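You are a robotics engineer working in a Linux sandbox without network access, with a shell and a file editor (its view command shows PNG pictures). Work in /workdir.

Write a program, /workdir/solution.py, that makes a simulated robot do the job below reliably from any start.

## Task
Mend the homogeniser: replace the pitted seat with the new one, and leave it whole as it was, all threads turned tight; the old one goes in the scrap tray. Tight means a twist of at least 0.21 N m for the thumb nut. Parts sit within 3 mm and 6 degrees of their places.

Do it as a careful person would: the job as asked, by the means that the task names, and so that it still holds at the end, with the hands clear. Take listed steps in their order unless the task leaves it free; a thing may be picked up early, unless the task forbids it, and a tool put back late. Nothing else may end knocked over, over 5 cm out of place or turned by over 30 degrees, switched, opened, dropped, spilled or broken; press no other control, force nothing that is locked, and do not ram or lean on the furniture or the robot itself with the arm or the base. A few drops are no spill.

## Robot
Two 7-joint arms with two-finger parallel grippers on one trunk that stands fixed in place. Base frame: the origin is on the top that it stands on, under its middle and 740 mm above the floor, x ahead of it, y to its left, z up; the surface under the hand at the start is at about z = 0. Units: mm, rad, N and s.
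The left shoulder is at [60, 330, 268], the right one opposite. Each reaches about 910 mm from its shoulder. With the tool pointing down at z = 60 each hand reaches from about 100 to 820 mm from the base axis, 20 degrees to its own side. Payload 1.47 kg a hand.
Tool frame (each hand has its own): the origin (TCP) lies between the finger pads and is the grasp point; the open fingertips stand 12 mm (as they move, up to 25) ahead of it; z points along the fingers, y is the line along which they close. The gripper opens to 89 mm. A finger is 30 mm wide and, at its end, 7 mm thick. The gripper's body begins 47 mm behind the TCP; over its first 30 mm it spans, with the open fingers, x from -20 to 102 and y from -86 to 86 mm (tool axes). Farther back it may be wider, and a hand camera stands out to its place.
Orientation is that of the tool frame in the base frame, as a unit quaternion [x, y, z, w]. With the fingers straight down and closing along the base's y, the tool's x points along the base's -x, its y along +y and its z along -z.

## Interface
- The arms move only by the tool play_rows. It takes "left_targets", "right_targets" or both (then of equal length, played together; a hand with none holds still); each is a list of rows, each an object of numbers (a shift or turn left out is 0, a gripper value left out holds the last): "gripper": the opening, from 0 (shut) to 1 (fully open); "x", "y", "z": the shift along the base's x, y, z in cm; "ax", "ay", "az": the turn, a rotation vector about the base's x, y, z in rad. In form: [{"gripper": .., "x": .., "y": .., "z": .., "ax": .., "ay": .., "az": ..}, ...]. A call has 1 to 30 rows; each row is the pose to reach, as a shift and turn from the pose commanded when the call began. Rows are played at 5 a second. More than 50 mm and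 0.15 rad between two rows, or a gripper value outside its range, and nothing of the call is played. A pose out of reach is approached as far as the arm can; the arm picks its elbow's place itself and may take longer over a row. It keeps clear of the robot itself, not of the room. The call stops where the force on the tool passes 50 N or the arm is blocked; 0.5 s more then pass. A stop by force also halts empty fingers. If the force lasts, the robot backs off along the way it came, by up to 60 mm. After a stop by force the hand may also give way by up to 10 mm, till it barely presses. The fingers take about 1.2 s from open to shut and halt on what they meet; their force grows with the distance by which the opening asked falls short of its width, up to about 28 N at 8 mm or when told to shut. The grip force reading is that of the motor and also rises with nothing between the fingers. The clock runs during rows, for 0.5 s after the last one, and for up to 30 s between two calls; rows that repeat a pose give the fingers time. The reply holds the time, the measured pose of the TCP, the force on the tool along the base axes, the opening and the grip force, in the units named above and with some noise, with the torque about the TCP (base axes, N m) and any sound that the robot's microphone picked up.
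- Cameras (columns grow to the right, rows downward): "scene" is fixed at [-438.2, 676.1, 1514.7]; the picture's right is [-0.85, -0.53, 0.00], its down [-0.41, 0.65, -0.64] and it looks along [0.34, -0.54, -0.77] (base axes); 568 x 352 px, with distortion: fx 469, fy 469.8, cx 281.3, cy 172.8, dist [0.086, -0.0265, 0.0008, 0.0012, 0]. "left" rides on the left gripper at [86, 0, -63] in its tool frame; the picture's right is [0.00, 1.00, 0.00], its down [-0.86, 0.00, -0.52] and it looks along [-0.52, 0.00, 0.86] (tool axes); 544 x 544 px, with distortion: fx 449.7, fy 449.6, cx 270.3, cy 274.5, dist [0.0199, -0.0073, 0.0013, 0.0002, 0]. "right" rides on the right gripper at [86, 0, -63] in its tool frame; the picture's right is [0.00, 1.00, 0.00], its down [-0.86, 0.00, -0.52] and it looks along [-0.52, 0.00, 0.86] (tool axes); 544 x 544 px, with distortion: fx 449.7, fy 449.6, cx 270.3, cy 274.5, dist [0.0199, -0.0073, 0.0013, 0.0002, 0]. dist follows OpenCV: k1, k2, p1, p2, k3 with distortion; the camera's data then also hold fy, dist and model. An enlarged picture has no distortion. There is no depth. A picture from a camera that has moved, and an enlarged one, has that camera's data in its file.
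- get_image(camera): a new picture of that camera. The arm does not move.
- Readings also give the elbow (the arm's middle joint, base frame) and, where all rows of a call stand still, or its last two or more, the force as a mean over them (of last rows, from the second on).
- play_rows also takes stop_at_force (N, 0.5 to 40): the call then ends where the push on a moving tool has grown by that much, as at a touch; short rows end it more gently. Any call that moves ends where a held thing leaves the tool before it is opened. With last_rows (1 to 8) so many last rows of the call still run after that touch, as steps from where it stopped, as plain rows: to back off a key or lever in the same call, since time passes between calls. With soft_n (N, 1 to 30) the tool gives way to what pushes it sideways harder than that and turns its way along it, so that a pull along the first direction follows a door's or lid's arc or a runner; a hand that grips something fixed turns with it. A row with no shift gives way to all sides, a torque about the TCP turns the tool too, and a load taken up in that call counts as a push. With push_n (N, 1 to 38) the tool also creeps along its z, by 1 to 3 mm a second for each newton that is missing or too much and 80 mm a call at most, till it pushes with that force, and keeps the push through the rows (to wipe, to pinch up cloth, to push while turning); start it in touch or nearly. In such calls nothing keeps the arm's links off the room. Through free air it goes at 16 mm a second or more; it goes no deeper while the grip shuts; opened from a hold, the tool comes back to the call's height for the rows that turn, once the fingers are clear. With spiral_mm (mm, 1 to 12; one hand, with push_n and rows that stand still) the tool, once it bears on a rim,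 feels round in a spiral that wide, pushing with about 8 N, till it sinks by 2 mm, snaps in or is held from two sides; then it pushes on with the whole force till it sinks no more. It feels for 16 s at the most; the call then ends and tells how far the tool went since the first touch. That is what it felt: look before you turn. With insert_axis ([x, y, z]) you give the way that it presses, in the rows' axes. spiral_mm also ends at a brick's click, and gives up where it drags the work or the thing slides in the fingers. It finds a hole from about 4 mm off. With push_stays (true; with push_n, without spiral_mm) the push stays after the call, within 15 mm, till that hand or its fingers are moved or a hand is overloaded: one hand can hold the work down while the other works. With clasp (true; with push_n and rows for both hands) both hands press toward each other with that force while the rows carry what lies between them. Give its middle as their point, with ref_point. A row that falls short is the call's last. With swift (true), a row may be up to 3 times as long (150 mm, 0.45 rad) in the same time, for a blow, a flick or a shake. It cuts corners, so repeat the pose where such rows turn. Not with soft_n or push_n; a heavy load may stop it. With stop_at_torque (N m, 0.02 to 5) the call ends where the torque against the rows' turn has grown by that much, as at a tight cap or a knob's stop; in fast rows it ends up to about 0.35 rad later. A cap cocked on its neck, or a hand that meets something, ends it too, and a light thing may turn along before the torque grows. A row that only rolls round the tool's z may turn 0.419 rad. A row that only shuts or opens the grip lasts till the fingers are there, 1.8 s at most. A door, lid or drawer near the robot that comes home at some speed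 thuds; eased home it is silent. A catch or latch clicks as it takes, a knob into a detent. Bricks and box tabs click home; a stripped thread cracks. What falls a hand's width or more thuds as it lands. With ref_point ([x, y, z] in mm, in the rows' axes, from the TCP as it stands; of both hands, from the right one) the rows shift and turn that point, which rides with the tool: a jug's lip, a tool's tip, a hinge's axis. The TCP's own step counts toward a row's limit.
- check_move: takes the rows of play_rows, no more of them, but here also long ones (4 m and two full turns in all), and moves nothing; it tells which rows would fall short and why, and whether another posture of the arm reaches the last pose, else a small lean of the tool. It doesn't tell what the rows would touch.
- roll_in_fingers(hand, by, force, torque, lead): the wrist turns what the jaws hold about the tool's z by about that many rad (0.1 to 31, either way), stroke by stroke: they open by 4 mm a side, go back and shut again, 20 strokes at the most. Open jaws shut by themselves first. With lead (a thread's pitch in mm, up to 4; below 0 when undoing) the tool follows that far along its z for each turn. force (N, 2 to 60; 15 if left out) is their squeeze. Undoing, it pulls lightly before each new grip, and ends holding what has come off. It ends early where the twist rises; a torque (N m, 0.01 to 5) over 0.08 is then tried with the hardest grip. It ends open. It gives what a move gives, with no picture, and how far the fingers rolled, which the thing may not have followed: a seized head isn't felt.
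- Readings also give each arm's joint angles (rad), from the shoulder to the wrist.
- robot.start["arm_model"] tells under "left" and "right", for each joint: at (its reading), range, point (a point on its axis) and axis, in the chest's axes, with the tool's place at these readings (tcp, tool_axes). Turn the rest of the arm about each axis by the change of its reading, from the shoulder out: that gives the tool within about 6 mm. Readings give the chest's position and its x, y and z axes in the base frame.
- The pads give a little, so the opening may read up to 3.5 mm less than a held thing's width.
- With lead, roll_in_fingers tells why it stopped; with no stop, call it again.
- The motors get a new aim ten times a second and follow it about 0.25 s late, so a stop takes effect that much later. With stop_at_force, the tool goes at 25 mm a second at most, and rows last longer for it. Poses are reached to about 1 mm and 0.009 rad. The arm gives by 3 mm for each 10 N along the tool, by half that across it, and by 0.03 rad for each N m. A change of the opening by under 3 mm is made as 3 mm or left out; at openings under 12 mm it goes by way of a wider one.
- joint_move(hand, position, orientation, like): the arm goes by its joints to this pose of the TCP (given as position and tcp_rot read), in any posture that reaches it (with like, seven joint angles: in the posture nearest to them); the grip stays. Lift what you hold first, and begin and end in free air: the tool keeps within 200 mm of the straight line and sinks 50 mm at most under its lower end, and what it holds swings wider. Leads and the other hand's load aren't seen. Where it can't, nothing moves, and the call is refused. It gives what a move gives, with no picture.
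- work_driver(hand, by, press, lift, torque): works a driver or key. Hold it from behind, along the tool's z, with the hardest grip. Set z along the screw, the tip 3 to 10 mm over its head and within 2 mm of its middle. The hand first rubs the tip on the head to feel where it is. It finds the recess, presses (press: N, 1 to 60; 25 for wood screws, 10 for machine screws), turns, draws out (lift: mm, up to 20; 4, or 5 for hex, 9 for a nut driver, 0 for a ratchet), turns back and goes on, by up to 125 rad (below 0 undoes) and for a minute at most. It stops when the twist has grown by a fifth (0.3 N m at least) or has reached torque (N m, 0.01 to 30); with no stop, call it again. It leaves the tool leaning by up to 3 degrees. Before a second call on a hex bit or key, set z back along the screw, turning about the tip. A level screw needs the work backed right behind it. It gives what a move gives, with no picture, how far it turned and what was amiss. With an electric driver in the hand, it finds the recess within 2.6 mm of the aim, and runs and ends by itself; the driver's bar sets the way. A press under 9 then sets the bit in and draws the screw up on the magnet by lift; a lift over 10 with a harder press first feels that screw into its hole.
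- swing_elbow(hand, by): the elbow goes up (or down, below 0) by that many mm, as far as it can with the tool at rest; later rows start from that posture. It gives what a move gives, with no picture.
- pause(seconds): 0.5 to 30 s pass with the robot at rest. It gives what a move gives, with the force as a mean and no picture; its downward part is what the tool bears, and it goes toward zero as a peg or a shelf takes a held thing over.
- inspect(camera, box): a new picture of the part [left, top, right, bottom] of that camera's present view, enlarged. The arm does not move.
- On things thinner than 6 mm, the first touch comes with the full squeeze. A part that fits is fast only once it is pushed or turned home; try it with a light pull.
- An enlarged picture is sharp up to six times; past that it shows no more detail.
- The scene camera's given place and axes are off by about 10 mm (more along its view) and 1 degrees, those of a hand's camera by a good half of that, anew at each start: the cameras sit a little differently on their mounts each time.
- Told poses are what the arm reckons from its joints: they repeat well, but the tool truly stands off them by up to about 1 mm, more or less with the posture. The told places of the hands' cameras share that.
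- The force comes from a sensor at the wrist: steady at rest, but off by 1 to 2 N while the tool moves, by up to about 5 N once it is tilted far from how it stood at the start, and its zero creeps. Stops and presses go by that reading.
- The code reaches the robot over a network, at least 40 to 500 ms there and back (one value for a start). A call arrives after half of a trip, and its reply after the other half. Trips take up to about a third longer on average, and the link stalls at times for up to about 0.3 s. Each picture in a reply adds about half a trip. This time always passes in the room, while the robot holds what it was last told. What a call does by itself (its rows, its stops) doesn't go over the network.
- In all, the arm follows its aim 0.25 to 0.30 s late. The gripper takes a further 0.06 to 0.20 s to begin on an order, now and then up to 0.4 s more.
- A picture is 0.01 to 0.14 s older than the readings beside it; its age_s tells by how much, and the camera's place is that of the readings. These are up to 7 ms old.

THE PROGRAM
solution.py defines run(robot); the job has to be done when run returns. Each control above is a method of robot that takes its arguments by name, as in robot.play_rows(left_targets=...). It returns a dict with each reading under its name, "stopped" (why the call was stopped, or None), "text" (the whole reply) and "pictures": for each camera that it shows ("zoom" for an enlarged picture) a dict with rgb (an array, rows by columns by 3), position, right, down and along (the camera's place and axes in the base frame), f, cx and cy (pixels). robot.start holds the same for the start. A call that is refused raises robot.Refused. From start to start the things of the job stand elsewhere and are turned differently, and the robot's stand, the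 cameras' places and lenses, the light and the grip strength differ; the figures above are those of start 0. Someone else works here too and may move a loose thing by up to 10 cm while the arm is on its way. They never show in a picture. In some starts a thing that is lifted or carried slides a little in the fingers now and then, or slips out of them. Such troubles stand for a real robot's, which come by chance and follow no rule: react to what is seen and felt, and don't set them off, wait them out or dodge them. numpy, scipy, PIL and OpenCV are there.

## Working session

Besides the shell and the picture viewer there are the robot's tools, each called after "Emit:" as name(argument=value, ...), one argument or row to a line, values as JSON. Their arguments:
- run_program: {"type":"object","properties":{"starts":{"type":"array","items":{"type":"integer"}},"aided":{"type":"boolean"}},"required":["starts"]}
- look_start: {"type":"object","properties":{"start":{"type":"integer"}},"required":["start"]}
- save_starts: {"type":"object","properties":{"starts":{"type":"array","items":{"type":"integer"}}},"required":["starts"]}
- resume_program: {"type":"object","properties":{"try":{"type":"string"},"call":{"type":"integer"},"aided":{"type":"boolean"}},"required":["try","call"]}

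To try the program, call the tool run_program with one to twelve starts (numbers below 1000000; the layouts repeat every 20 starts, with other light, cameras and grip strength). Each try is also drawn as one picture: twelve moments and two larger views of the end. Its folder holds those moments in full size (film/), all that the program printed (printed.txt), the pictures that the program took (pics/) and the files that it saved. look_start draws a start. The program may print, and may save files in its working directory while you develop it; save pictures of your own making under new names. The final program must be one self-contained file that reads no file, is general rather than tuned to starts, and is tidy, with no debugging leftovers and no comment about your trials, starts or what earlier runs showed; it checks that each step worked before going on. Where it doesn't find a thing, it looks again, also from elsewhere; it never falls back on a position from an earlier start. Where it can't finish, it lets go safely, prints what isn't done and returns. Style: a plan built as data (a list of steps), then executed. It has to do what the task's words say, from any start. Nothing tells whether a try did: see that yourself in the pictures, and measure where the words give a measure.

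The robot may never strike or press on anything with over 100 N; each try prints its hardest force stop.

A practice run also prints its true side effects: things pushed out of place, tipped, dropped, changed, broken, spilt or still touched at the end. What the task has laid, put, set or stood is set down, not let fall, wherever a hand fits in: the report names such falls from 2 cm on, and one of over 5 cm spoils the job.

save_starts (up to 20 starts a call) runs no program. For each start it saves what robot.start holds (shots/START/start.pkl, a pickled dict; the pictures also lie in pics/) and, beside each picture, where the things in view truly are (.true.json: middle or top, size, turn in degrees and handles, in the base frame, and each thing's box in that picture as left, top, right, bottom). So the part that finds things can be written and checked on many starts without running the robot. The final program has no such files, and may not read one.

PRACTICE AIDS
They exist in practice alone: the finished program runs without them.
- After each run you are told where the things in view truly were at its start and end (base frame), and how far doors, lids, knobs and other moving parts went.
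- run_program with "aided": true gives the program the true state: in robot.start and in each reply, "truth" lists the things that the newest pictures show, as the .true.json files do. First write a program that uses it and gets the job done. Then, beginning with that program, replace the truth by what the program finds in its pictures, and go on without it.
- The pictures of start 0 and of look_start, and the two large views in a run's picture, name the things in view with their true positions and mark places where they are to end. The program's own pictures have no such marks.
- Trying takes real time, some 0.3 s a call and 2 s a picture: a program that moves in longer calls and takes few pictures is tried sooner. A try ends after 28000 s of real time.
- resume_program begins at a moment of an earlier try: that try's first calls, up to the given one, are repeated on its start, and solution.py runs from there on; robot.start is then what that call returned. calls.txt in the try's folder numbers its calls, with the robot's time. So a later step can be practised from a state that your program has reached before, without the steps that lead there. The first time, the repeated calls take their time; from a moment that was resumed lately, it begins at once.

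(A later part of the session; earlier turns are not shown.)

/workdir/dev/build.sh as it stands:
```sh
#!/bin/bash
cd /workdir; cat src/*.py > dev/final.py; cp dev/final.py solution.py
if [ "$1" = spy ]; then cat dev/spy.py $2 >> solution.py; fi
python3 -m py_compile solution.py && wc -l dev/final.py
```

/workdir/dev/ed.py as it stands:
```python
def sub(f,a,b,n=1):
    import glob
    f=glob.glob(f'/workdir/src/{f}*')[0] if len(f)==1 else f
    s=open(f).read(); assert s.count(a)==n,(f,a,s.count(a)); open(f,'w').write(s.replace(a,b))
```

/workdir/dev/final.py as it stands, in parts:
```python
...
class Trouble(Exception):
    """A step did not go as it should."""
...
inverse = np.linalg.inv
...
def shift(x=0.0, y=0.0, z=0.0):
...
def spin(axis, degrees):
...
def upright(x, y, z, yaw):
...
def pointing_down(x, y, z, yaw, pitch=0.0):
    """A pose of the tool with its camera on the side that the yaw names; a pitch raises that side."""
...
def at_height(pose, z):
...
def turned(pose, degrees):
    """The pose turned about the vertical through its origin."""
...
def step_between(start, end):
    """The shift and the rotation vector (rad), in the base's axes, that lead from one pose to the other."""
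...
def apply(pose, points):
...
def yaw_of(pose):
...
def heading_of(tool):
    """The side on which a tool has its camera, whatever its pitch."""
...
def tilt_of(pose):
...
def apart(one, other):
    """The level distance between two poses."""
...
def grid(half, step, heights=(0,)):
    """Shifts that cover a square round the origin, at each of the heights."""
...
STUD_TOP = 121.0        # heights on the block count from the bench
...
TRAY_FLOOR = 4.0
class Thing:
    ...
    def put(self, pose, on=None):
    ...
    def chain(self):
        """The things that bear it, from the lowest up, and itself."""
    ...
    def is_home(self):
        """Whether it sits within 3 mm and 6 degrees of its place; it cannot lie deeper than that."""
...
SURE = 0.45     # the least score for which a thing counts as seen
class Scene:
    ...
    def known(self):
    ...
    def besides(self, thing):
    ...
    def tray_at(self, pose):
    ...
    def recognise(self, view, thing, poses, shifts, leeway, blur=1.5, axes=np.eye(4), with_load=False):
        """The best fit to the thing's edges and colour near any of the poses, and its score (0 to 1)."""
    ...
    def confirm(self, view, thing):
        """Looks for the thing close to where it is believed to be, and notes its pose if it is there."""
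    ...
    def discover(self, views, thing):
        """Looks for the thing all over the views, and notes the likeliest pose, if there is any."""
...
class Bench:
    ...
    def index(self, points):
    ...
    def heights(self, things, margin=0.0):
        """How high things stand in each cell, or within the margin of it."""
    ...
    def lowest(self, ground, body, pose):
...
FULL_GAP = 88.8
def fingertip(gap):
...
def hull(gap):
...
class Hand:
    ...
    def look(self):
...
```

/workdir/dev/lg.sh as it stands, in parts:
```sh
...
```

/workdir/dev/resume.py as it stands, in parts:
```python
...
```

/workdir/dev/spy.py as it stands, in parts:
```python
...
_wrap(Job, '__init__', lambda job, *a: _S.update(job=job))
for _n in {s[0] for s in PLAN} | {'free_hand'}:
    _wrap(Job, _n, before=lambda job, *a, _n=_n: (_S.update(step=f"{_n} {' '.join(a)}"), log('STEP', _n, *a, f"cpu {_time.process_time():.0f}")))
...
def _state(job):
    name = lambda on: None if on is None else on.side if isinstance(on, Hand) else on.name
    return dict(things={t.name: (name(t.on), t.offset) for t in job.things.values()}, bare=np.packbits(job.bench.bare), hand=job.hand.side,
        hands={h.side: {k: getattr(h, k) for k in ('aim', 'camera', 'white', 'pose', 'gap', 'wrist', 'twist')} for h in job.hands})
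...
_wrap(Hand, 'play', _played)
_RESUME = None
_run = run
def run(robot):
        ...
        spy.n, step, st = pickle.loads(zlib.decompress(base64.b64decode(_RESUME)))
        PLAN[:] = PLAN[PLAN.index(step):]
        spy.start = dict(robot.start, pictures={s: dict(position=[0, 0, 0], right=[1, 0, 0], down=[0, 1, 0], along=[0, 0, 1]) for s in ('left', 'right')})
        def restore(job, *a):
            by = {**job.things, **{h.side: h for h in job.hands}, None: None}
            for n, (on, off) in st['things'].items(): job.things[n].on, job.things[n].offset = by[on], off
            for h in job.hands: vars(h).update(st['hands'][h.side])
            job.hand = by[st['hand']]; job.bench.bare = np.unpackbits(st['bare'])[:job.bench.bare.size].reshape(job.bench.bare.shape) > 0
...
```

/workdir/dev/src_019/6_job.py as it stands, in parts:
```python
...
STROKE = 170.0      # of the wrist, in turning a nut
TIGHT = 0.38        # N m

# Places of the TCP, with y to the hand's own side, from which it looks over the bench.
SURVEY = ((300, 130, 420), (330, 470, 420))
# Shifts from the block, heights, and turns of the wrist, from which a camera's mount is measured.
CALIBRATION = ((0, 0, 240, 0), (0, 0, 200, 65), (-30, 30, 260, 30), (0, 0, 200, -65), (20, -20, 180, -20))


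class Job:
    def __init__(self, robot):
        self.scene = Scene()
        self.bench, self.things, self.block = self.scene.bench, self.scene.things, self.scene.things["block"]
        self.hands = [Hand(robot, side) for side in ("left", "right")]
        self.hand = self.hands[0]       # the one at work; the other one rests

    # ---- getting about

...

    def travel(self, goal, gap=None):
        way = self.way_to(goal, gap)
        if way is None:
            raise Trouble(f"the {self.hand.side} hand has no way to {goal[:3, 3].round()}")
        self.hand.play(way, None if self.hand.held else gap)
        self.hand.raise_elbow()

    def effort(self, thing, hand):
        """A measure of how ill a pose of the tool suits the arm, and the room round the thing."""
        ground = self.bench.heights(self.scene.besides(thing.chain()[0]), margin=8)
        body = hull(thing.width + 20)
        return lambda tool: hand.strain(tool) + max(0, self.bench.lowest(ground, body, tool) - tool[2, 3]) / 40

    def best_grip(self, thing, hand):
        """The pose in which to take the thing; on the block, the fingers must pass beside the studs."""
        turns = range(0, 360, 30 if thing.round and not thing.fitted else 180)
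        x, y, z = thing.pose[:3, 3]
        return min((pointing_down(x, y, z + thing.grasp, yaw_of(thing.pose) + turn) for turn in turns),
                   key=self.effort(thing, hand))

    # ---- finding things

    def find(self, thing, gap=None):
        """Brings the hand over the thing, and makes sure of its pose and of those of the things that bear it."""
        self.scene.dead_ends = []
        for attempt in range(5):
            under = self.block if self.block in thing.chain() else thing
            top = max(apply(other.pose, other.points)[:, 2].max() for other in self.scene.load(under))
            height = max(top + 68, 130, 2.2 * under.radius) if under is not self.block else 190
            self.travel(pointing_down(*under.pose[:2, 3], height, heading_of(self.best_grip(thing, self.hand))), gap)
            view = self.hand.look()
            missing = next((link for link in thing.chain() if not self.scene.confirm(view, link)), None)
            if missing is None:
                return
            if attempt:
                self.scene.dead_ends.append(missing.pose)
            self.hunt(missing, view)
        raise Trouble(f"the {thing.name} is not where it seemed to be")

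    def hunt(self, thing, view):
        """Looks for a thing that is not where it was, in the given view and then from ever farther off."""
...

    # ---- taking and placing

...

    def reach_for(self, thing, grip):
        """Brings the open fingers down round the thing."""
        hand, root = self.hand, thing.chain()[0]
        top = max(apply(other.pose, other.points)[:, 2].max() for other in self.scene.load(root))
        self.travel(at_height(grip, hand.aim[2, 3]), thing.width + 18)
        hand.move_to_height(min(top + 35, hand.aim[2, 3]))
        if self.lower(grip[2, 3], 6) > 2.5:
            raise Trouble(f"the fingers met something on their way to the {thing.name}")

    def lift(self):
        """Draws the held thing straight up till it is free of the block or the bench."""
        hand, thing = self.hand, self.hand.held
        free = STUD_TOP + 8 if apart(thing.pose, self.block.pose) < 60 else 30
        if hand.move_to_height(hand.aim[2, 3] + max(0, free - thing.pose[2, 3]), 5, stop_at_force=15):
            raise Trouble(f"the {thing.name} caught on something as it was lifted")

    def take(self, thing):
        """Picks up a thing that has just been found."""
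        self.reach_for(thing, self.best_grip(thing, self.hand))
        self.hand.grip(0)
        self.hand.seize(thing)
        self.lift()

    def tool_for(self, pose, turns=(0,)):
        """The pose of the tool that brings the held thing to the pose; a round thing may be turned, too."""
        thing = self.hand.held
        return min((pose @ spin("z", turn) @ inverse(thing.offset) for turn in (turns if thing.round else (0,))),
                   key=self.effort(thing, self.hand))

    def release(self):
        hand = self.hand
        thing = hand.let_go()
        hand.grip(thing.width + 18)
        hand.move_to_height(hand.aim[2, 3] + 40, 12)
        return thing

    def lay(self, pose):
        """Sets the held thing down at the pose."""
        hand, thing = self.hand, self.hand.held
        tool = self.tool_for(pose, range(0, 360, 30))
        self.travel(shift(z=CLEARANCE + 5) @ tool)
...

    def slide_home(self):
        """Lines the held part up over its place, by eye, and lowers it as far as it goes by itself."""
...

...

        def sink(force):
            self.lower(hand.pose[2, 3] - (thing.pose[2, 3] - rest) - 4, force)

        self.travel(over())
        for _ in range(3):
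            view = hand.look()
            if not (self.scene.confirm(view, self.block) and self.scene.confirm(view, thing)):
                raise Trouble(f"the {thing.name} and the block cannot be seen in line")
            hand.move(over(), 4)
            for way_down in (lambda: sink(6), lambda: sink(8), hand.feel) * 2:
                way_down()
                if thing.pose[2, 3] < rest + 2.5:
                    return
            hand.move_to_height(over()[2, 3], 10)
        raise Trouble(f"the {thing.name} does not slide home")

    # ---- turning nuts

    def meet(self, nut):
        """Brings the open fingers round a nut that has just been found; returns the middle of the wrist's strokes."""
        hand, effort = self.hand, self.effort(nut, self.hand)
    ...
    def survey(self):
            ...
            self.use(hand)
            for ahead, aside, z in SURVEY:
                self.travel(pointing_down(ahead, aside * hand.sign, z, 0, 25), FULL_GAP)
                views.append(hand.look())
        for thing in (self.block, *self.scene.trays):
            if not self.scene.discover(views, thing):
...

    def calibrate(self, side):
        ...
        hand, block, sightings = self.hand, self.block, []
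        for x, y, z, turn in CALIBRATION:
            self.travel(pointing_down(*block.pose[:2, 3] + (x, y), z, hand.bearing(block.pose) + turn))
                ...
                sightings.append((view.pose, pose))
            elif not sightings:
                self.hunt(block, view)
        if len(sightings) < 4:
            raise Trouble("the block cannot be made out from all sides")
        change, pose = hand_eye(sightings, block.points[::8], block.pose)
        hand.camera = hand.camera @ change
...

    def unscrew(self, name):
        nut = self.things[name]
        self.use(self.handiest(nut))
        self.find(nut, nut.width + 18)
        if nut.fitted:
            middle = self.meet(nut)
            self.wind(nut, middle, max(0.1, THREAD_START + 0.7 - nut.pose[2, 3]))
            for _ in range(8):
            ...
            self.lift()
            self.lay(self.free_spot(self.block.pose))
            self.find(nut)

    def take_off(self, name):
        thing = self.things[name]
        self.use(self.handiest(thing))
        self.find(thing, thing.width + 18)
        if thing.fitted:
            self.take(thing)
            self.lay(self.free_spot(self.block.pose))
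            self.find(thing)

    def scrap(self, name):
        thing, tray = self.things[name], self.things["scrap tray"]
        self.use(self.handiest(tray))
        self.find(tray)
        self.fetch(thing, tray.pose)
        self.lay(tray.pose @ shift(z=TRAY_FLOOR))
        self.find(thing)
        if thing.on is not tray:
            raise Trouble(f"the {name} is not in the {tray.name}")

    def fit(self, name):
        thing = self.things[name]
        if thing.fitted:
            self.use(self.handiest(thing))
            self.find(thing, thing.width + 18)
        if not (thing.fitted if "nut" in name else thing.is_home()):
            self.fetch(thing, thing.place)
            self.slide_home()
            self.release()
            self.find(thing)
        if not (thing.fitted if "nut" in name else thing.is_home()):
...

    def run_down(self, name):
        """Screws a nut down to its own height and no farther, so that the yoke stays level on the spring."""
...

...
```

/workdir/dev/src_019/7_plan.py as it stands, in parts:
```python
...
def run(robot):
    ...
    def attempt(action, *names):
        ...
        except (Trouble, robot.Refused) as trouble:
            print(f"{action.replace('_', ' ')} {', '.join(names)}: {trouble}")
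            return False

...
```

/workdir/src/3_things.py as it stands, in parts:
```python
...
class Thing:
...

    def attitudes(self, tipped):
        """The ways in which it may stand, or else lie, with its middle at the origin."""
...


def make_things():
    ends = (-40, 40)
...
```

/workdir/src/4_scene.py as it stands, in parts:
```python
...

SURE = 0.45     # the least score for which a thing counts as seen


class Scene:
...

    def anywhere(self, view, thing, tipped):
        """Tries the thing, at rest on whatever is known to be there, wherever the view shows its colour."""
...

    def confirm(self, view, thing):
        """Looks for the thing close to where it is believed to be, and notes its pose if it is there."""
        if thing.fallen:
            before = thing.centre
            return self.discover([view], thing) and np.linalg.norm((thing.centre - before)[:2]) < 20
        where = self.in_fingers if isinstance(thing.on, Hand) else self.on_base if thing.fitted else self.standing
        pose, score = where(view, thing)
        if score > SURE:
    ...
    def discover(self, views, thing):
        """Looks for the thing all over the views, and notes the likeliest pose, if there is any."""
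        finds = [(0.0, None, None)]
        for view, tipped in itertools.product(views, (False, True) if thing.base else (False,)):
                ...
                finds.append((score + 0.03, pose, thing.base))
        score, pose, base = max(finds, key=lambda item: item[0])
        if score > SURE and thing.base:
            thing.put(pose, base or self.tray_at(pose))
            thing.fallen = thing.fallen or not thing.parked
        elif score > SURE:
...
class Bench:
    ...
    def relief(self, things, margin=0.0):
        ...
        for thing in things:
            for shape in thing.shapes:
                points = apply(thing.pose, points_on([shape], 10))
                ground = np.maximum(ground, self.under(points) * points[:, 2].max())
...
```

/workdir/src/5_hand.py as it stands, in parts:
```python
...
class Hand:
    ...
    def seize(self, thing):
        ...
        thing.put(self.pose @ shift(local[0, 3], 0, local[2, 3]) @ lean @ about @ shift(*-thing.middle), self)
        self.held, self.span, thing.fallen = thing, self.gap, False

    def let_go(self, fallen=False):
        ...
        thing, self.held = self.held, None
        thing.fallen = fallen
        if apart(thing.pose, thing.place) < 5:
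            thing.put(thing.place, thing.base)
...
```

```bash
cd /workdir; cat > /tmp/p.py <<'E'
import sys; sys.path.insert(0,'dev')
from ed import sub
sub('4','''        if thing.fallen:
            before = thing.centre
            return self.discover([view], thing) and np.linalg.norm((thing.centre - before)[:2]) < 20
        where = self.in_fingers if isinstance(thing.on, Hand) else self.on_base if thing.fitted else self.standing
''','''        held, before = isinstance(thing.on, Hand), thing.centre
        if thing.fallen and not held:
            there = self.discover([view], thing) and np.linalg.norm((thing.centre - before)[:2]) < 20
            thing.fallen = not (there and thing.parked)
            return there
        where = self.in_fingers if held else self.on_base if thing.fitted else self.standing
''')
sub('4','thing.fallen = thing.fallen or not thing.parked','thing.fallen |= not (thing.parked or thing.fitted)')
sub('5','self.held, self.span, thing.fallen = thing, self.gap, False','self.held, self.span = thing, self.gap')
sub('5','thing.fallen = fallen\n','thing.fallen |= fallen\n')
s=open('src/6_job.py').read()
def cut(a,b,new):
    global s
    i=s.index(a); j=s.index(b,i); s=s[:i]+new+s[j:]
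cut('TIGHT = 0.38','class Job','''TIGHT = 0.38        # N m
PITCHES = (-15, 60)     # between which the hand can work close to the bench

# Places of the TCP, with y to the hand's own side, from which it looks over the bench.
SURVEY = ((300, 130, 420), (330, 470, 420))
# Shifts from the block, heights, and turns of the wrist, from which a camera's mount is measured.
CALIBRATION = ((0, 0, 240, 0), (0, 0, 200, 65), (-30, 30, 260, 30), (0, 0, 200, -65), (20, -20, 180, -20),
               (30, 0, 220, 45), (30, 0, 220, -45), (20, 0, 190, 15), (0, -30, 230, -35))


''')
s=s.replace('''        self.hand = self.hands[0]       # the one at work; the other one rests
''','''        self.hand = self.hands[0]       # the one at work; the other one rests
        self.failures = []              # poses of the tool in which it met something unforeseen
''')
cut('    def travel(','    # ---- taking and placing','''    def travel(self, goal, gap=None):
        if not self.try_travel(goal, gap):
            raise Trouble(f"the {self.hand.side} hand has no way to {goal[:3, 3].round()}")

    def try_travel(self, goal, gap):
        way = self.way_to(goal, gap)
        if way:
            self.hand.play(way, None if self.hand.held else gap)
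            self.hand.raise_elbow()
        return bool(way)

    def touchdown(self, tool, gap):
        """The height at which the tool, lowered in that pose, would come to the known things."""
        return self.bench.lowest(self.bench.relief(self.scene.known(), margin=12), hull(gap), tool)

    def effort(self, thing, hand):
        """A measure of how ill a pose of the tool suits the arm, and the room round the thing."""
        ground = self.bench.heights(self.scene.besides(thing.chain()[0]), margin=8)
        body = hull(thing.width + 20)
        return lambda tool: (hand.strain(tool) + max(0, self.bench.lowest(ground, body, tool) - tool[2, 3]) / 40
                             + sum(np.abs(step_between(tool, failure) / ([25] * 3 + [0.35] * 3)).max() < 1
                                   for failure in self.failures))

    def best_grip(self, thing, hand):
        """The pose in which to take the thing. On the block, the fingers must pass beside the studs. A round
        thing that has tipped is best taken across its lean, and so that pitching the hand will right it."""
        tilt, pose = tilt_of(thing.pose), thing.pose
        if thing.round and thing.tipped:
            lean = np.degrees(np.arctan2(pose[1, 2], pose[0, 2]))
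            ways = [(lean, PITCHES[0], 0), (lean + 180, min(PITCHES[0] + tilt, PITCHES[1]), 0.1),
                    *((heading, 0, 0.4) for heading in range(0, 360, 15))]
            grips = [(pointing_down(*thing.centre[:2], thing.bottom + 2.5 + 15 * abs(np.sin(np.radians(pitch))),
                                    heading, pitch) @ shift(z=-fingertip(thing.width)), cost)
                     for heading, pitch, cost in ways]
        else:
            if thing.round or tilt < 3:
                pose = upright(*pose[:3, 3], yaw_of(pose))
            grips = [(pose @ pointing_down(0, 0, thing.grasp, turn), 0)
                     for turn in range(0, 360, 30 if thing.round and not thing.fitted else 180)]
        effort = self.effort(thing, hand)
        return min(grips, key=lambda grip: effort(grip[0]) + grip[1])[0]

    # ---- finding things

    def views_from(self, stations):
        """A view from each of the stations that the arm can get to."""
        return (self.hand.look() for station in stations if self.try_travel(station, FULL_GAP))

    def visit(self, thing, goal=None):
        self.use(self.handiest(thing, goal))
        self.find(thing)

    def find(self, thing):
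        """Brings the hand over the thing, and makes sure of its pose and of those of the things that bear it."""
        self.scene.dead_ends, gap = [], thing.width + 18
        for attempt in range(6):
            root = thing.chain()[0]
            tool = pointing_down(*root.centre[:2], 190, heading_of(self.best_grip(thing, self.hand)))
            self.travel(at_height(tool, max(130, self.touchdown(tool, gap) + 45)) if root.base else tool, gap)
            view = self.hand.look()
            missing = next((link for link in thing.chain() if not self.scene.confirm(view, link)), None)
            if missing is None:
                return
            if not self.scene.discover([view], missing):
                if attempt:
                    self.scene.dead_ends.append(missing.centre)
                self.hunt(missing)
        raise Trouble(f"the {thing.name} is not where it seemed to be")

    def hunt(self, thing):
        """Looks for a thing that is not where it was, from ever farther off."""
        x, y, _ = thing.centre
        stations = [(x - 40, y, 300), (x - 40, y + 130, 340), (x - 40, y - 130, 340), (x + 60, y, 340),
                    *((ahead, side * aside, z) for ahead, aside, z in SURVEY for side in (1, -1))]
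        views = self.views_from(pointing_down(max(x, 190), y, z, 0, 25) for x, y, z in stations)
        if not any(self.scene.discover([view], thing) for view in views):
            raise Trouble(f"the {thing.name} is nowhere to be seen")

''')
cut('    def reach_for(','    def slide_home','''    def reach_for(self, thing, grip):
        """Brings the open fingers down round the thing; beside a fallen one, they may come to rest on an edge."""
        hand, gap = self.hand, thing.width + (24 if thing.fallen else 18)
        self.travel(at_height(grip, hand.aim[2, 3]), gap)
        hand.move_to_height(np.clip(self.touchdown(grip, gap) + 12, grip[2, 3], hand.aim[2, 3]))
        short = self.lower(grip[2, 3], 6)
        if short > (8 if thing.fallen else 2.5):
            self.failures.append(grip)
            raise Trouble(f"the fingers met something on their way to the {thing.name}")
        if short > 1.5:
            hand.move(shift(z=2) @ hand.aim)

    def lift(self):
        """Draws the held thing straight up till it is free of the block or the bench."""
        hand, thing = self.hand, self.hand.held
        free = STUD_TOP + 8 if apart(thing.pose, self.block.pose) < 60 else 30
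        if hand.move_to_height(hand.aim[2, 3] + max(0, free - thing.bottom), 5, stop_at_force=15):
            raise Trouble(f"the {thing.name} caught on something as it was lifted")

    def take(self, thing):
        """Picks up a thing that has just been found."""
        self.reach_for(thing, self.best_grip(thing, self.hand))
        self.hand.grip(0)
        self.hand.seize(thing)
        self.lift()

    def tool_for(self, pose, turns):
        """The pose of the tool that brings the held thing to the pose; a round thing may be turned, too."""
        thing = self.hand.held
        return min((turned(pose, turn) @ inverse(thing.offset) for turn in (turns if thing.round else (0,))),
                   key=self.effort(thing, self.hand))

    def release(self):
        hand = self.hand
        thing = hand.let_go()
        hand.grip(max(thing.width, hand.gap) + 18)
        hand.move_to_height(hand.aim[2, 3] + 40, 12)

    def lay(self, pose):
        """Sets the held thing down at the pose."""
        hand, thing = self.hand, self.hand.held
        tool = self.tool_for(pose, range(0, 360, 30))
        self.travel(shift(z=CLEARANCE + 5) @ tool)
        standing = tool @ thing.offset
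        if self.scene.confirm(hand.look(), thing) and not thing.fallen:
            tool = standing @ inverse(thing.offset)
        hand.move(shift(z=12) @ tool, 8, stop_at_force=4)
        if self.lower(tool[2, 3] - 8, 3) > 8 + (12 if thing.fallen else 6):
            self.failures += [turned(tool, turn) for turn in range(0, 360, 30)]
            raise Trouble(f"something is in the way where the {thing.name} is to stand")
        self.release()
        thing.put(standing, self.scene.tray_at(standing))

    def stance(self):
        """The pose nearest to upright in which the hand can set the held thing down on the origin."""
        thing = self.hand.held
        pose = min((pointing_down(0, 0, 0, 0, pitch) @ thing.offset for pitch in np.arange(*PITCHES)), key=tilt_of)
        pose = spin("z", -yaw_of(pose)) @ shift(*-pose[:3, 3]) @ pose
        return shift(z=-apply(pose, thing.points)[:, 2].min()) @ pose

    def free_spot(self, near):
        """A pose on the bare bench, close to the given one, where the held thing can stand and be taken again."""
        thing, effort, stance = self.hand.held, self.effort(self.hand.held, self.hand), self.stance()
        spots = self.bench.spots(self.scene.besides(thing), max(thing.radius + 25, 55))
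        spots = spots[np.argsort(np.linalg.norm(spots - near[:3, 3], axis=1))[:150]]
        poses = [upright(*spot, turn) @ stance for spot in spots
                 for turn in (range(0, 360, 60) if thing.round else (yaw_of(thing.pose),))]
        poses.sort(key=lambda pose: effort(pose @ inverse(thing.offset)) + apart(pose, near) / 200)
        while poses:
            if self.way_to(poses[0] @ inverse(thing.offset)):
                return poses[0]
            poses = [pose for pose in poses if apart(pose, poses[0]) > 50]
        raise Trouble(f"there is no room on the bench for the {thing.name}")

    def park(self, thing):
        """Moves the thing till it is seen to stand upright on the bench."""
        for _ in range(6):
            self.visit(thing)
            if thing.parked:
                return
            self.take(thing)
            self.lay(self.free_spot(self.block.pose))
        raise Trouble(f"the {thing.name} cannot be stood on the bench")

    def fetch(self, thing, goal):
        """Picks up the thing, upright and with a hand that can take it to the goal; it may take several moves."""
        for _ in range(6):
            self.visit(thing, goal)
            ready = thing.fitted or thing.parked
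            self.take(thing)
            if ready and self.hand.stretch(goal) <= max(FAR, min(hand.stretch(goal) for hand in self.hands)):
                return
            self.lay(self.free_spot(shift(250)))
        raise Trouble(f"the {thing.name} cannot be got hold of in the right way")

''')
cut('        def sink(force)','    # ---- turning nuts','''        def sink(force):
            if self.lower(hand.pose[2, 3] - (thing.pose[2, 3] - rest) - 8, force) < 1.5:
                hand.move_to_height(over()[2, 3], 10)
                raise Trouble(f"the {thing.name} met nothing at its place")

        self.travel(over())
        for _ in range(3):
            view = hand.look()
            if not (self.scene.confirm(view, self.block) and self.scene.confirm(view, thing)):
                raise Trouble(f"the {thing.name} and the block cannot be seen in line")
            hand.move(over(), 4)
            for way_down in (lambda: sink(6), lambda: sink(8), hand.feel) * 2:
                way_down()
                if thing.pose[2, 3] < rest + 2.5:
                    thing.fallen = False
                    return
            hand.move_to_height(over()[2, 3], 10)
        raise Trouble(f"the {thing.name} does not slide home")

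''')
cut('            for ahead, aside, z in SURVEY:\n                self.travel','        for thing in (self.block, *self','''            views += self.views_from(pointing_down(ahead, aside * hand.sign, z, 0, 25) for ahead, aside, z in SURVEY)
''')
cut('        for x, y, z, turn in CALIBRATION','        change, pose = hand_eye','''        for view in self.views_from(pointing_down(*block.pose[:2, 3] + (x, y), z, hand.bearing(block.pose) + turn)
                                    for x, y, z, turn in CALIBRATION):
            pose, score = self.scene.recognise(view, block, [(block.pose, grid(20, 2.5, (-9, 0, 9)))],
                                               (8, 8, 8, 2, 2, 3), 2, with_load=True)
            if score > SURE:
                sightings.append((view.pose, pose))
            elif not sightings and not self.scene.discover([view], block):
                self.hunt(block)
            if len(sightings) == 5:
                break
        if len(sightings) < 4:
            raise Trouble("the block cannot be made out from all sides")
''')
cut('            self.lay(self.free_spot(self.block.pose))\n            self.find(nut)','    def run_down','''            self.lay(self.free_spot(self.block.pose))
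        self.park(nut)

    def take_off(self, name):
        self.park(self.things[name])

    def scrap(self, name):
        thing, tray = self.things[name], self.things["scrap tray"]
        self.visit(tray)
        self.fetch(thing, tray.pose)
        self.lay(tray.pose @ shift(z=TRAY_FLOOR))
        self.find(thing)
        if thing.on is not tray:
            raise Trouble(f"the {name} is not in the {tray.name}")

    def fit(self, name):
        thing = self.things[name]

        def sits():
            return not thing.fallen and (thing.fitted if "nut" in name else thing.is_home())

        if thing.fitted:
            self.visit(thing)
        if not sits():
            self.fetch(thing, thing.place)
            self.slide_home()
            self.release()
            self.find(thing)
        if not sits():
            raise Trouble(f"the {name} does not sit right")

''')
s=s.replace('''        self.use(self.handiest(nut))
        self.find(nut, nut.width + 18)
''','''        self.visit(nut)
''').replace('''        self.use(self.handiest(nut))
        hand = self.hand
        self.find(nut, nut.width + 18)
        middle = self.meet(nut)
''','''        self.visit(nut)
        hand, middle = self.hand, self.meet(nut)
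''').replace('self.find(nut, nut.width + 18)','self.find(nut)').replace('''            self.use(self.handiest(thing))
            self.find(thing)
''','''            self.visit(thing)
''')
open('src/6_job.py','w').write(s)
E
python3 /tmp/p.py; dev/build.sh; python3 -m pyflakes dev/final.py 2>/dev/null; sed -n '/def survey/,/def take_off/p' src/6_job.py
```

```text
1381 dev/final.py
    def survey(self):
        """Looks over the bench with both hands, and finds the block and the trays."""
        views = []
        for hand in self.hands[::-1]:
            self.use(hand)
            views += self.views_from(pointing_down(ahead, aside * hand.sign, z, 0, 25) for ahead, aside, z in SURVEY)
        for thing in (self.block, *self.scene.trays):
            if not self.scene.discover(views, thing):
                raise Trouble(f"the {thing.name} is nowhere to be seen")
        self.bench.learn(views, self.scene.known())

    def calibrate(self, side):
        """Measures how a hand's camera sits on its mount, from views of the block from several sides."""
        self.use(next(hand for hand in self.hands if hand.side == side))
        hand, block, sightings = self.hand, self.block, []
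        for view in self.views_from(pointing_down(*block.pose[:2, 3] + (x, y), z, hand.bearing(block.pose) + turn)
                                    for x, y, z, turn in CALIBRATION):
            pose, score = self.scene.recognise(view, block, [(block.pose, grid(20, 2.5, (-9, 0, 9)))],
                                               (8, 8, 8, 2, 2, 3), 2, with_load=True)
            if score > SURE:
                sightings.append((view.pose, pose))
            elif not sightings and not self.scene.discover([view], block):
                self.hunt(block)
            if len(sightings) == 5:
                break
        if len(sightings) < 4:
            raise Trouble("the block cannot be made out from all sides")
        change, pose = hand_eye(sightings, block.points[::8], block.pose)
        hand.camera = hand.camera @ change
        block.put(pose)

    def unscrew(self, name):
        nut = self.things[name]
        self.visit(nut)
        if nut.fitted:
            middle = self.meet(nut)
            self.wind(nut, middle, max(0.1, THREAD_START + 0.7 - nut.pose[2, 3]))
            for _ in range(8):
                if self.comes_off():
                    break
                self.wind(nut, middle, 0.4 * PITCH)
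            else:
                raise Trouble(f"the {name} does not come off")
            nut.put(at_height(nut.pose, self.hand.pose[2, 3] - nut.grasp), self.block)
            self.hand.seize(nut)
            self.lift()
            self.lay(self.free_spot(self.block.pose))
        self.park(nut)

    def take_off(self, name):
```

```bash
cd /workdir; cat > /tmp/p.py <<'E'
s=open('src/6_job.py').read()
def cut(a,b,new):
    global s
    i=s.index(a); j=s.index(b,i); s=s[:i]+new+s[j:]
cut('        def sink(force)','    # ---- turning nuts','''        def sink(force):
            return self.lower(hand.pose[2, 3] - (thing.pose[2, 3] - rest) - 8, force)

        for _ in range(4):
            self.travel(over())
            view = hand.look()
            if not self.scene.confirm(view, self.block):
                self.hunt(self.block, view)
                continue
            if not self.scene.confirm(view, thing):
                raise Trouble(f"the {thing.name} cannot be seen in the fingers")
            hand.move(over(), 4)
            for way_down in (lambda: sink(6), lambda: sink(8), hand.feel) * 2:
                way_down()
                if thing.pose[2, 3] < rest + 2.5:
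                    break
            if rest - 6.5 < thing.pose[2, 3] < rest + 2.5:
                thing.fallen = False
                return
            hand.move_to_height(over()[2, 3], 10)
        raise Trouble(f"the {thing.name} does not slide home")

''')
s=s.replace('''            return self.lower(hand.pose[2, 3] - (thing.pose[2, 3] - rest) - 8, force)''','''            self.lower(hand.pose[2, 3] - (thing.pose[2, 3] - rest) - 8, force)''')
cut('            if not self.scene.discover([view], missing):','        raise Trouble(f"the {thing.name} is not where','''            self.hunt(missing, view, dead_end=attempt > 0)
''')
cut('    def hunt(','        x, y, _ = thing.centre','''    def hunt(self, thing, view, dead_end=False):
        """Looks for a thing that is not where it was, in the given view and then from ever farther off."""
        if self.scene.discover([view], thing):
            return
        if dead_end:
            self.scene.dead_ends.append(thing.centre)
''')
s=s.replace('''            elif not sightings and not self.scene.discover([view], block):
                self.hunt(block)''','''            elif not sightings:
                self.hunt(block, view)''')
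cut('        thing = self.hand.held\n        pose = min((pointing_down(0, 0, 0, 0, pitch)','        return shift(z=-apply(pose, thing.points)','''        thing = self.hand.held
        pitch = np.clip(np.degrees(np.arctan2(thing.offset[0, 2], -thing.offset[2, 2])), *PITCHES)
        pose = pointing_down(0, 0, 0, 0, pitch) @ thing.offset
        pose = spin("z", -yaw_of(pose)) @ shift(*-pose[:3, 3]) @ pose
''')
open('src/6_job.py','w').write(s)
E
python3 /tmp/p.py; dev/build.sh spy
cat > dev/t17.py <<'E'
# discover offline:  RUN:idx:name[:x]   (x = with the true place barred)
import sys; A=sys.argv[1:]; sys.argv=sys.argv[:1]
exec(open('dev/t11.py').read())
def bare_of(run):
    st=pickle.load(open(f'runs/{run}/states.pkl','rb')); b=Bench(); return np.unpackbits(st[sorted(st)[-1]][1]['bare'])[:b.bare.size].reshape(b.bare.shape)>0
def disc(run,i,n,bar=False,L=None):
    e=(L or load(run))[i]; S=scene_of(e); S.bench.bare=bare_of(run); v=view_of(e); th=S.things[n]; got=[]
    if bar: S.dead_ends=[th.centre-true_of(e,th,th.pose)[0]]
    old=S.recognise
    def rec(*a,**k): o=old(*a,**k); got.append(o); return o
    S.recognise=rec; t=time.time(); S.discover([v],th); t=time.time()-t
    return e,v,th,got,t
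if A:
  ims=[]
  for a in A:
    r,i,n,*x=a.split(':'); e,v,th,got,t=disc(r,int(i),n,bool(x))
    print(a,f'{t:.1f}s',[(round(s,2),round(tilt_of(p)),*true_of(e,th,p)[0].round(1)) if p is not None else None for p,s in got],'true tilt',true_of(e,th,th.pose)[1]['tilt'])
    c=np.clip(v.project(th.centre),60,484).astype(int); ims.append(draw(v,[(th.shapes,th.pose)],3,(c[0]-60,c[1]-60,c[0]+60,c[1]+60)))
  sheet(ims,4)
E
python3 dev/t17.py "019_start20:29:pitted seat" "019_start20:30:pitted seat" "019_start20:31:pitted seat" "019_start20:33:pitted seat" "019_start20:27:pitted seat" "019_start20:30:yoke" "019_start20:30:first nut" "019_start20:31:new seat" "019_start20:30:guide" | sed 's/np.float64//g'
```

```text
1386 dev/final.py
019_start20:29:pitted seat 3.6s [((0.35), 0, (-4.4), (3.6), (0.6)), ((0.81), 36, (1.2), (1.2), (3.0)), ((0.32), 0, (-2.1), (0.1), (-4.3))] true tilt 35
019_start20:30:pitted seat 3.3s [((0.42), 0, (3.9), (-0.0), (0.6)), ((0.78), 37, (0.8), (0.8), (2.9)), ((0.38), 0, (-1.9), (1.9), (-3.8))] true tilt 35
019_start20:31:pitted seat 3.4s [((0.53), 0, (15.2), (34.6), (92.0)), ((0.63), 17, (11.9), (27.0), (75.9)), ((0.41), 0, (-1.9), (2.4), (-1.1))] true tilt 35
019_start20:33:pitted seat 3.8s [((0.53), 0, (1.7), (1.6), (0.6)), ((0.92), 140, (3.3), (0.7), (5.2)), ((0.46), 0, (-1.8), (3.1), (-7.5))] true tilt 35
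019_start20:27:pitted seat 3.4s [((0.63), 0, (1.6), (1.3), (5.6)), ((0.65), 6, (2.6), (3.4), (9.6)), ((0.74), 0, (0.1), (-0.3), (0.9))] true tilt 0
019_start20:30:yoke 33.6s [((0.79), 0, (-0.5), (0.2), (-0.0)), ((0.93), 8, (2.0), (0.2), (-6.2)), ((0.37), 0, (-185.1), (-28.3), (93.2))] true tilt 0
019_start20:30:first nut 9.3s [((0.77), 0, (-0.4), (0.1), (-0.5)), ((0.83), 11, (-2.0), (1.1), (2.1)), ((0.19), 0, (98.2), (-78.7), (108.2))] true tilt 0
019_start20:31:new seat 15.4s [((0.82), 0, (-1.1), (-2.4), (13.0)), ((0.86), 91, (-172.2), (-245.7), (7.3)), None] true tilt 0
019_start20:30:guide 16.2s [((0.45), 0, (-1.8), (2.9), (-0.0)), ((0.41), 9, (-9.2), (5.2), (2.2)), ((0.02), 0, (-104.7), (170.5), (77.3))] true tilt 0
```

```bash
cd /workdir; cat > /tmp/p.py <<'E'
import sys; sys.path.insert(0,'dev')
from ed import sub
s=open('src/3_things.py').read()
def cut(a,b,new):
    global s
    i=s.index(a); j=s.index(b,i); s=s[:i]+new+s[j:]
cut('    def attitudes','def make_things','''    def attitudes(self, way):
        """Its poses, with the middle at the origin, when "standing", "lying" on the flat or "leaning" on something."""
        if self.round:
            leans = [spin("y", lean) for lean in {"standing": [0], "lying": [41, 90, 180], "leaning": [20, 35, 60, 135]}[way]]
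        else:
            leans = {"standing": [np.eye(4)], "lying": [],
                     "leaning": [spin(*lean) for lean in zip("yyyyxx", (-22, -10, 10, 22, -20, 20))]}[way]
        before = 0 if self.offset is None else yaw_of(self.pose)
        return [spin("z", before + turn) @ lean @ shift(*-self.middle) for lean in leans for turn in
                (range(-90, 90, 6) if not self.round else range(0, 360, 20) if abs(lean[2, 2]) < 0.99 else [0])]


''')
open('src/3_things.py','w').write(s)
s=open('src/4_scene.py').read()
cut('    def anywhere','    def confirm','''    def anywhere(self, view, thing, way):
        """Tries the thing, at rest on whatever is known to be there, wherever the view shows its colour."""
        step = 6 if thing.radius > 70 else 3
        likely = ndimage.binary_closing(view.coloured(thing.colour) & ~view.bare(), iterations=2 * step)
        spots, relief = grid(500, step) + (*view.eye[:2], 0), self.bench.relief(self.besides(thing) if thing.base else [])
        propped = self.bench.widened(relief, thing.radius) > 0
        if thing.base:
            allowed = ndimage.binary_dilation(self.bench.bare, iterations=4) & (propped | (way != "leaning"))
            spots = spots[self.bench.at(allowed, spots)]
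        for taken in self.dead_ends + [other.centre for other in self.besides(thing) if other.shapes is thing.shapes]:
            spots = spots[np.linalg.norm((spots - taken)[:, :2], axis=1) > 15]
        trials, raised = [], self.bench.at(propped, spots)
        for pose in thing.attitudes(way):
            body = apply(pose, thing.points)
            some = spots - (0, 0, body[:, 2].min())
            body = body[::len(body) // 40 + 1] * (0.7, 0.7, 1)
            rests = (self.bench.at(relief, spots[raised, None] + body) - body[:, 2]).max(1)
            some[raised, 2] = np.maximum(some[raised, 2], rests)
            some = some[view.pick(likely, some)]
            trials.append((pose, some[view.shows(some)]))
        leeway = {"standing": (8, 8, 0, 0, 0, 5), "lying": (8, 8, 0, 0, 0, 10),
                  "leaning": (8, 8, 0 if thing.round else 5, 10, 10, 10)}[way] if thing.base else (8, 8, 5, 0.5, 0.5, 5)
        return self.recognise(view, thing, trials, leeway, step / 2, with_load=True)

''')
cut('        finds = [(0.0, None, None)]','        score, pose, base = max','''        finds = []
        for view in views:
            for way, doubt in WAYS if thing.base else WAYS[:1]:
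                pose, score = self.anywhere(view, thing, way)
                if score and (way != "leaning" or apply(pose, thing.points)[:, 2].min() > -2.5):
                    finds.append((score - doubt, pose, None))
            if thing.base:
                pose, score = self.on_base(view, thing)
                finds.append((score + 0.03, pose, thing.base))
''')
s=s.replace('score, pose, base = max(finds, key=lambda item: item[0])','score, pose, base = max(finds, key=lambda item: item[0], default=(0, None, None))')
s=s.replace('''counts as seen
''','''counts as seen
WAYS = (("standing", 0.0), ("lying", 0.03), ("leaning", 0.1))   # in which a thing may rest, and the doubt of each
''')
s=s.replace('''            for shape in thing.shapes:
                points = apply(thing.pose, points_on([shape], 10))''','''            for shape in (shape for shape in thing.shapes if not isinstance(shape, Hole)):
                points = apply(thing.pose, points_on([shape], 10))''')
open('src/4_scene.py','w').write(s)
E
python3 /tmp/p.py; dev/build.sh spy
python3 dev/t17.py "019_start20:29:pitted seat" "019_start20:30:pitted seat" "019_start20:31:pitted seat" "019_start20:33:pitted seat" "019_start20:27:pitted seat" "019_start20:30:yoke" "019_start20:30:first nut" "019_start20:31:new seat" "019_start20:30:guide" | sed 's/np.float64//g; s/[()]//g'
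cat > dev/tip.py <<'E'

# ---- dev: tips things over, to practise standing them up
def _tip(job, name, flip=False):
    thing = job.things[name]; job.visit(thing); hand = job.hand
    if flip:
        m = shift(*thing.middle); thing.put(thing.pose @ m @ spin('y', 180) @ inverse(m), thing.on); thing.fallen = True
        job.take(thing); job.lay(job.free_spot(shift(250)))
    else:
        job.take(thing); job.lay(job.free_spot(shift(300, -100 * (hand.side == 'right') + 100 * (hand.side == 'left')))); job.find(thing)
        grip = pointing_down(*thing.centre[:2], 15.5, hand.bearing(thing.pose) + _TIPTURN, 60) @ shift(z=-fingertip(thing.width))
        job.reach_for(thing, grip); hand.grip(0); thing.put(thing.pose, hand); hand.held, hand.span = thing, hand.gap; job.lift()
        c = thing.centre; tool = pointing_down(c[0], c[1], 80, heading_of(hand.aim), -20)
        job.travel(tool); job.lower(10, 3); job.release()
    thing.fallen = True; log('TIPPED', name)
def _ends(job, name):
    thing = job.things[name]; job.visit(thing); hand = job.hand; a = thing.pose[:3, 2]; lean = np.degrees(np.arctan2(a[1], a[0]))
    for h in (lean, lean + 180):
        if job.try_travel(pointing_down(*thing.centre[:2], 75, h, -10), 60): hand.look(); log('END', h)
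Job.tip, Job.ends, _TIPTURN = _tip, _ends, 40
def _insert(before, *steps):
    k = PLAN.index(before); PLAN[k:k] = steps
def _resumed_with(*steps, stop=None):
    global _EXTRA; _EXTRA = (steps, stop)
E
python3 - <<'E'
s=open('/workdir/dev/spy.py').read()
s=s.replace("        PLAN[:] = PLAN[PLAN.index(step):]\n","        PLAN[:] = PLAN[PLAN.index(step):]\n        if _EXTRA: PLAN[:] = list(_EXTRA[0]) + PLAN[:_EXTRA[1]]\n").replace("_RESUME = None\n","_RESUME = _EXTRA = None\n")
s=s.replace("{'free_hand'}:","{'free_hand'}:").replace("things={t.name: (name(t.on), t.offset) for t in job.things.values()},","things={t.name: (name(t.on), t.offset) for t in job.things.values()}, fallen=[t.name for t in job.things.values() if t.fallen],")
s=s.replace("            for h in job.hands: vars(h)","            for n in st.get('fallen', []): job.things[n].fallen = True\n            for h in job.hands: vars(h)")
open('/workdir/dev/spy.py','w').write(s)
E
grep -A1 "STEP fit new seat" runs/019_start39/log.txt; grep -B1 "STEP fit new seat" runs/019_start39/log.txt
```

```text
1383 dev/final.py
019_start20:29:pitted seat 3.4s [0.36, 0, -4.4, 3.6, 0.6, 0.66, 41, 2.2, 1.2, 6.3, 0.81, 36, 1.2, 1.2, 3.0, 0.32, 0, -2.1, 0.1, -4.3] true tilt 35
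019_start20:30:pitted seat 3.5s [0.42, 0, 3.9, -0.0, 0.6, 0.76, 41, 1.7, 0.9, 6.3, 0.78, 37, 0.8, 0.8, 2.9, 0.38, 0, -1.9, 1.9, -3.8] true tilt 35
019_start20:31:pitted seat 3.4s [0.59, 0, 12.4, 28.7, 75.0, 0.7, 41, 0.4, 4.1, 6.3, 0.63, 17, 12.1, 27.3, 76.9, 0.41, 0, -1.9, 2.4, -1.1] true tilt 35
019_start20:33:pitted seat 3.6s [0.53, 0, 1.7, 1.6, 0.6, 0.59, 90, 3.8, 4.0, 3.6, 0.92, 140, 3.3, 0.8, 5.2, 0.46, 0, -1.8, 3.1, -7.5] true tilt 35
019_start20:27:pitted seat 3.7s [0.62, 0, 1.6, 1.3, 5.6, 0.57, 90, -0.4, 3.6, 8.6, 0.65, 6, 2.6, 3.4, 9.6, 0.74, 0, 0.1, -0.3, 0.9] true tilt 0
019_start20:30:yoke 26.7s [0.79, 0, -0.5, 0.2, -0.0, None, 0.52, 19, -221.9, 1.2, 15.3, 0.37, 0, -185.1, -28.3, 93.2] true tilt 0
019_start20:30:first nut 8.7s [0.77, 0, -0.4, 0.1, -0.5, 0.2, 90, 207.0, 60.7, 5.4, 0.25, 21, 97.7, 131.1, 13.7, 0.19, 0, 98.2, -78.7, 108.2] true tilt 0
019_start20:31:new seat 13.4s [0.78, 0, -0.1, -0.1, -0.0, 0.86, 90, -133.3, -225.1, 28.6, 0.86, 12, 0.1, 0.6, 3.9, None] true tilt 0
019_start20:30:guide 12.6s [0.45, 0, -1.8, 2.9, -0.0, None, 0.24, 12, -5.4, 17.0, 9.1, 0.02, 0, -104.7, 170.5, 77.3] true tilt 0
 472.1 STEP fit new seat cpu 23
 476.0   #276 r play13 [329.3,-620.8,400.0] h-0 F[-0.5,0.6,0.6] Tz-0.01 g41.5 J[-20,-16,-22,103,-6,91,-42]  
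 472.1    state at call 274
 472.1 STEP fit new seat cpu 23
```

```bash
cd /workdir; cat > /tmp/x.py <<'E'
_resumed_with(("tip","new seat"),("ends","new seat"),("tip","first nut"),("ends","first nut"),("tip","second nut"),("tip","second nut",True),("ends","second nut"),stop=7)
E
cat dev/tip.py /tmp/x.py > /tmp/extra.py; sed -i "s/{', '.join(names)}/{', '.join(map(str, names))}/" /tmp/extra.py; sed -i 's/("tip","second nut",True)/("tip","second nut","flip")/' /tmp/extra.py; python3 dev/resume.py 019_start39 274 /tmp/extra.py
```

```text
1383 dev/final.py
('fit', 'new seat')
```

Emit:
resume_program(
  try="019_start39",
  call=274,
  aided=true,
)

```text
start 39: the program ran to its end; ended at 604 s after 189 calls; force stops 0; side effects: none; picture: runs/020_start39/film.png
truly, at the start (base frame, mm): homogeniser block middle [157.0, 72.0, 61.0], turned -126.0 degrees; new seat middle [300.0, 306.0, 13.0], turned -93.0 degrees; valve guide middle [157.0, 72.0, 44.0], turned -126.0 degrees; valve plunger middle [157.0, 73.0, 77.0], turned -126.0 degrees; valve spring middle [157.0, 72.0, 82.0], turned -127.0 degrees; yoke middle [157.0, 73.0, 100.0], turned -126.0 degrees; thumb nut middle [181.0, 105.0, 114.0], turned -126.0 degrees; thumb nut middle [133.0, 40.0, 114.0], turned -126.0 degrees; scrap top [323.0, -457.0, 4.0], turned -73.0 degrees; leaflet middle [545.0, -1.0, 133.0], turned -91.0 degrees; scrap tray middle [323.0, -457.0, 9.0], turned -73.0 degrees; spares tray middle [308.0, 305.0, 9.0], turned -93.0 degrees
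truly, at the end (base frame, mm): homogeniser block middle [157.0, 72.0, 61.0], turned -126.0 degrees; new seat middle [283.0, 179.0, 9.0], turned -90.0 degrees; valve guide middle [340.0, 120.0, 14.0], turned -127.0 degrees; valve plunger middle [340.0, 121.0, 43.0], turned -126.0 degrees; valve spring middle [340.0, 121.0, 48.0], turned -126.0 degrees; yoke middle [240.0, -120.0, 6.0], turned -126.0 degrees; thumb nut middle [240.0, -20.0, 9.0], turned -68.0 degrees; thumb nut middle [280.0, 40.0, 9.0], turned 81.0 degrees; pitted seat middle [324.0, -458.0, 13.0], turned 167.0 degrees; scrap top [323.0, -457.0, 4.0], turned -73.0 degrees; scrap tray middle [323.0, -457.0, 9.0], turned -73.0 degrees; wipes pack middle [585.0, -570.0, 38.0], turned -90.0 degrees
499 tip new seat: the left hand has no way to [262. 177. 130.]
523 tip new seat: the left hand has no way to [261. 177. 130.]
546 tip new seat: the left hand has no way to [261. 178. 130.]
570 tip new seat: the left hand has no way to [261. 178. 130.]
593 tip new seat: the left hand has no way to [262. 178. 130.]
604 Not done: tip new seat; ends new seat; tip first nut; ends first nut; tip second nut; tip second nut flip; ends second nut; fit new seat; fit guide; fit plunger; fit spring; fit yoke; fit second nut; fit first nut
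```

```bash
cd /workdir; sed -i "s/shift(300, -100 \* (hand.side == 'right') + 100 \* (hand.side == 'left'))/shift(380, 20 * hand.sign)/; s/_tip, _ends, 40/_tip, _ends, 15/" dev/tip.py; sed -i 's/,True)/,"flip")/' /tmp/x.py; cat dev/tip.py /tmp/x.py > /tmp/extra.py; python3 dev/resume.py 019_start39 274 /tmp/extra.py
```

```text
1383 dev/final.py
('fit', 'new seat')
```

Emit:
resume_program(
  try="019_start39",
  call=274,
  aided=true,
)

```text
start 39: the program ran to its end; ended at 699 s after 141 calls; force stops 0; side effects: none; picture: runs/021_start39/film.png
truly, at the start (base frame, mm): homogeniser block middle [157.0, 72.0, 61.0], turned -126.0 degrees; new seat middle [300.0, 306.0, 13.0], turned -93.0 degrees; valve guide middle [157.0, 72.0, 44.0], turned -126.0 degrees; valve plunger middle [157.0, 73.0, 77.0], turned -126.0 degrees; valve spring middle [157.0, 72.0, 82.0], turned -127.0 degrees; yoke middle [157.0, 73.0, 100.0], turned -126.0 degrees; thumb nut middle [181.0, 105.0, 114.0], turned -126.0 degrees; thumb nut middle [133.0, 40.0, 114.0], turned -126.0 degrees; scrap top [323.0, -457.0, 4.0], turned -73.0 degrees; leaflet middle [545.0, -1.0, 133.0], turned -91.0 degrees; scrap tray middle [323.0, -457.0, 9.0], turned -73.0 degrees; spares tray middle [308.0, 305.0, 9.0], turned -93.0 degrees
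truly, at the end (base frame, mm): homogeniser block middle [157.0, 72.0, 61.0], turned -126.0 degrees; new seat middle [362.0, 17.0, 9.0], turned -90.0 degrees; valve guide middle [340.0, 120.0, 14.0], turned -127.0 degrees; valve plunger middle [340.0, 121.0, 43.0], turned -126.0 degrees; valve spring middle [340.0, 121.0, 48.0], turned -126.0 degrees; yoke middle [240.0, -120.0, 6.0], turned -126.0 degrees; thumb nut middle [240.0, -20.0, 9.0], turned -68.0 degrees; thumb nut middle [280.0, 40.0, 9.0], turned 81.0 degrees; pitted seat middle [324.0, -458.0, 13.0], turned 167.0 degrees; scrap top [323.0, -457.0, 4.0], turned -73.0 degrees; scrap tray middle [323.0, -457.0, 9.0], turned -73.0 degrees; wipes pack middle [585.0, -570.0, 38.0], turned -90.0 degrees
514 tip new seat: the fingers met something on their way to the new seat
556 tip new seat: the fingers met something on their way to the new seat
600 tip new seat: the fingers met something on their way to the new seat
643 tip new seat: the fingers met something on their way to the new seat
687 tip new seat: the fingers met something on their way to the new seat
699 Not done: tip new seat; ends new seat; tip first nut; ends first nut; tip second nut; tip second nut flip; ends second nut; fit new seat; fit guide; fit plunger; fit spring; fit yoke; fit second nut; fit first nut
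```

```bash
cd /workdir; W=190 dev/lg.sh 021_start39 "PRINT" 6 0; python3 - <<'E'
import glob,cv2
f=sorted(glob.glob('/workdir/runs/021_start39/film/*')); print(f)
E
```

```text
 504.4 #295 l play8 [360.5,19.6,130.5] h-60 F[0.3,-0.1,0.5] Tz-0.01 g41.5 J[29,1,17,133,-1,46,-14] 
 504.4 see new seat 0.78 (361.3,18.2,-0.0 y-60.0 t0.0) err [ 0.3 0.2 -0. ] ty -150.0 tilt 0 
 510.0 #298 l play18 [343.5,29.5,130.8] h-31 F[1.0,4.3,0.7] Tz-0.56 g41.5 J[29,21,38,167,39,-70,-9] 
 511.1 #299 l swin0 [343.7,29.4,130.6] h-31 F[1.1,4.5,0.9] Tz-0.58 g41.5 J[43,18,25,167,38,-67,-5] ['left: row 1']
 512.2 #300 l play2 [343.1,29.1,89.7] h-31 F[0.9,4.6,1.0] Tz-0.58 g41.5 J[43,32,21,164,33,-78,-2] 
 514.4 #301 l play16 [343.7,28.5,69.0] h-31 F[0.8,4.2,0.9] Tz-0.54 g41.5 J[44,39,19,162,31,-83,-1] row 9: the arm was blocked (hand on something outside); the command ['the left wrist leant 
 514.4 PRINT tip new seat: the fingers met something on their way to the new seat
['/workdir/runs/021_start39/film/00_472s.png', '/workdir/runs/021_start39/film/01_498s.png', '/workdir/runs/021_start39/film/02_498s.png', '/workdir/runs/021_start39/film/03_526s.png', '/workdir/runs/021_start39/film/04_554s.png', '/workdir/runs/021_start39/film/05_583s.png', '/workdir/runs/021_start39/film/06_583s.png', '/workdir/runs/021_start39/film/07_615s.png', '/workdir/runs/021_start39/film/08_647s.png', '/workdir/runs/021_start39/film/09_681s.png', '/workdir/runs/021_start39/film/10_681s.png', '/workdir/runs/021_start39/film/11_699s.png']
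```

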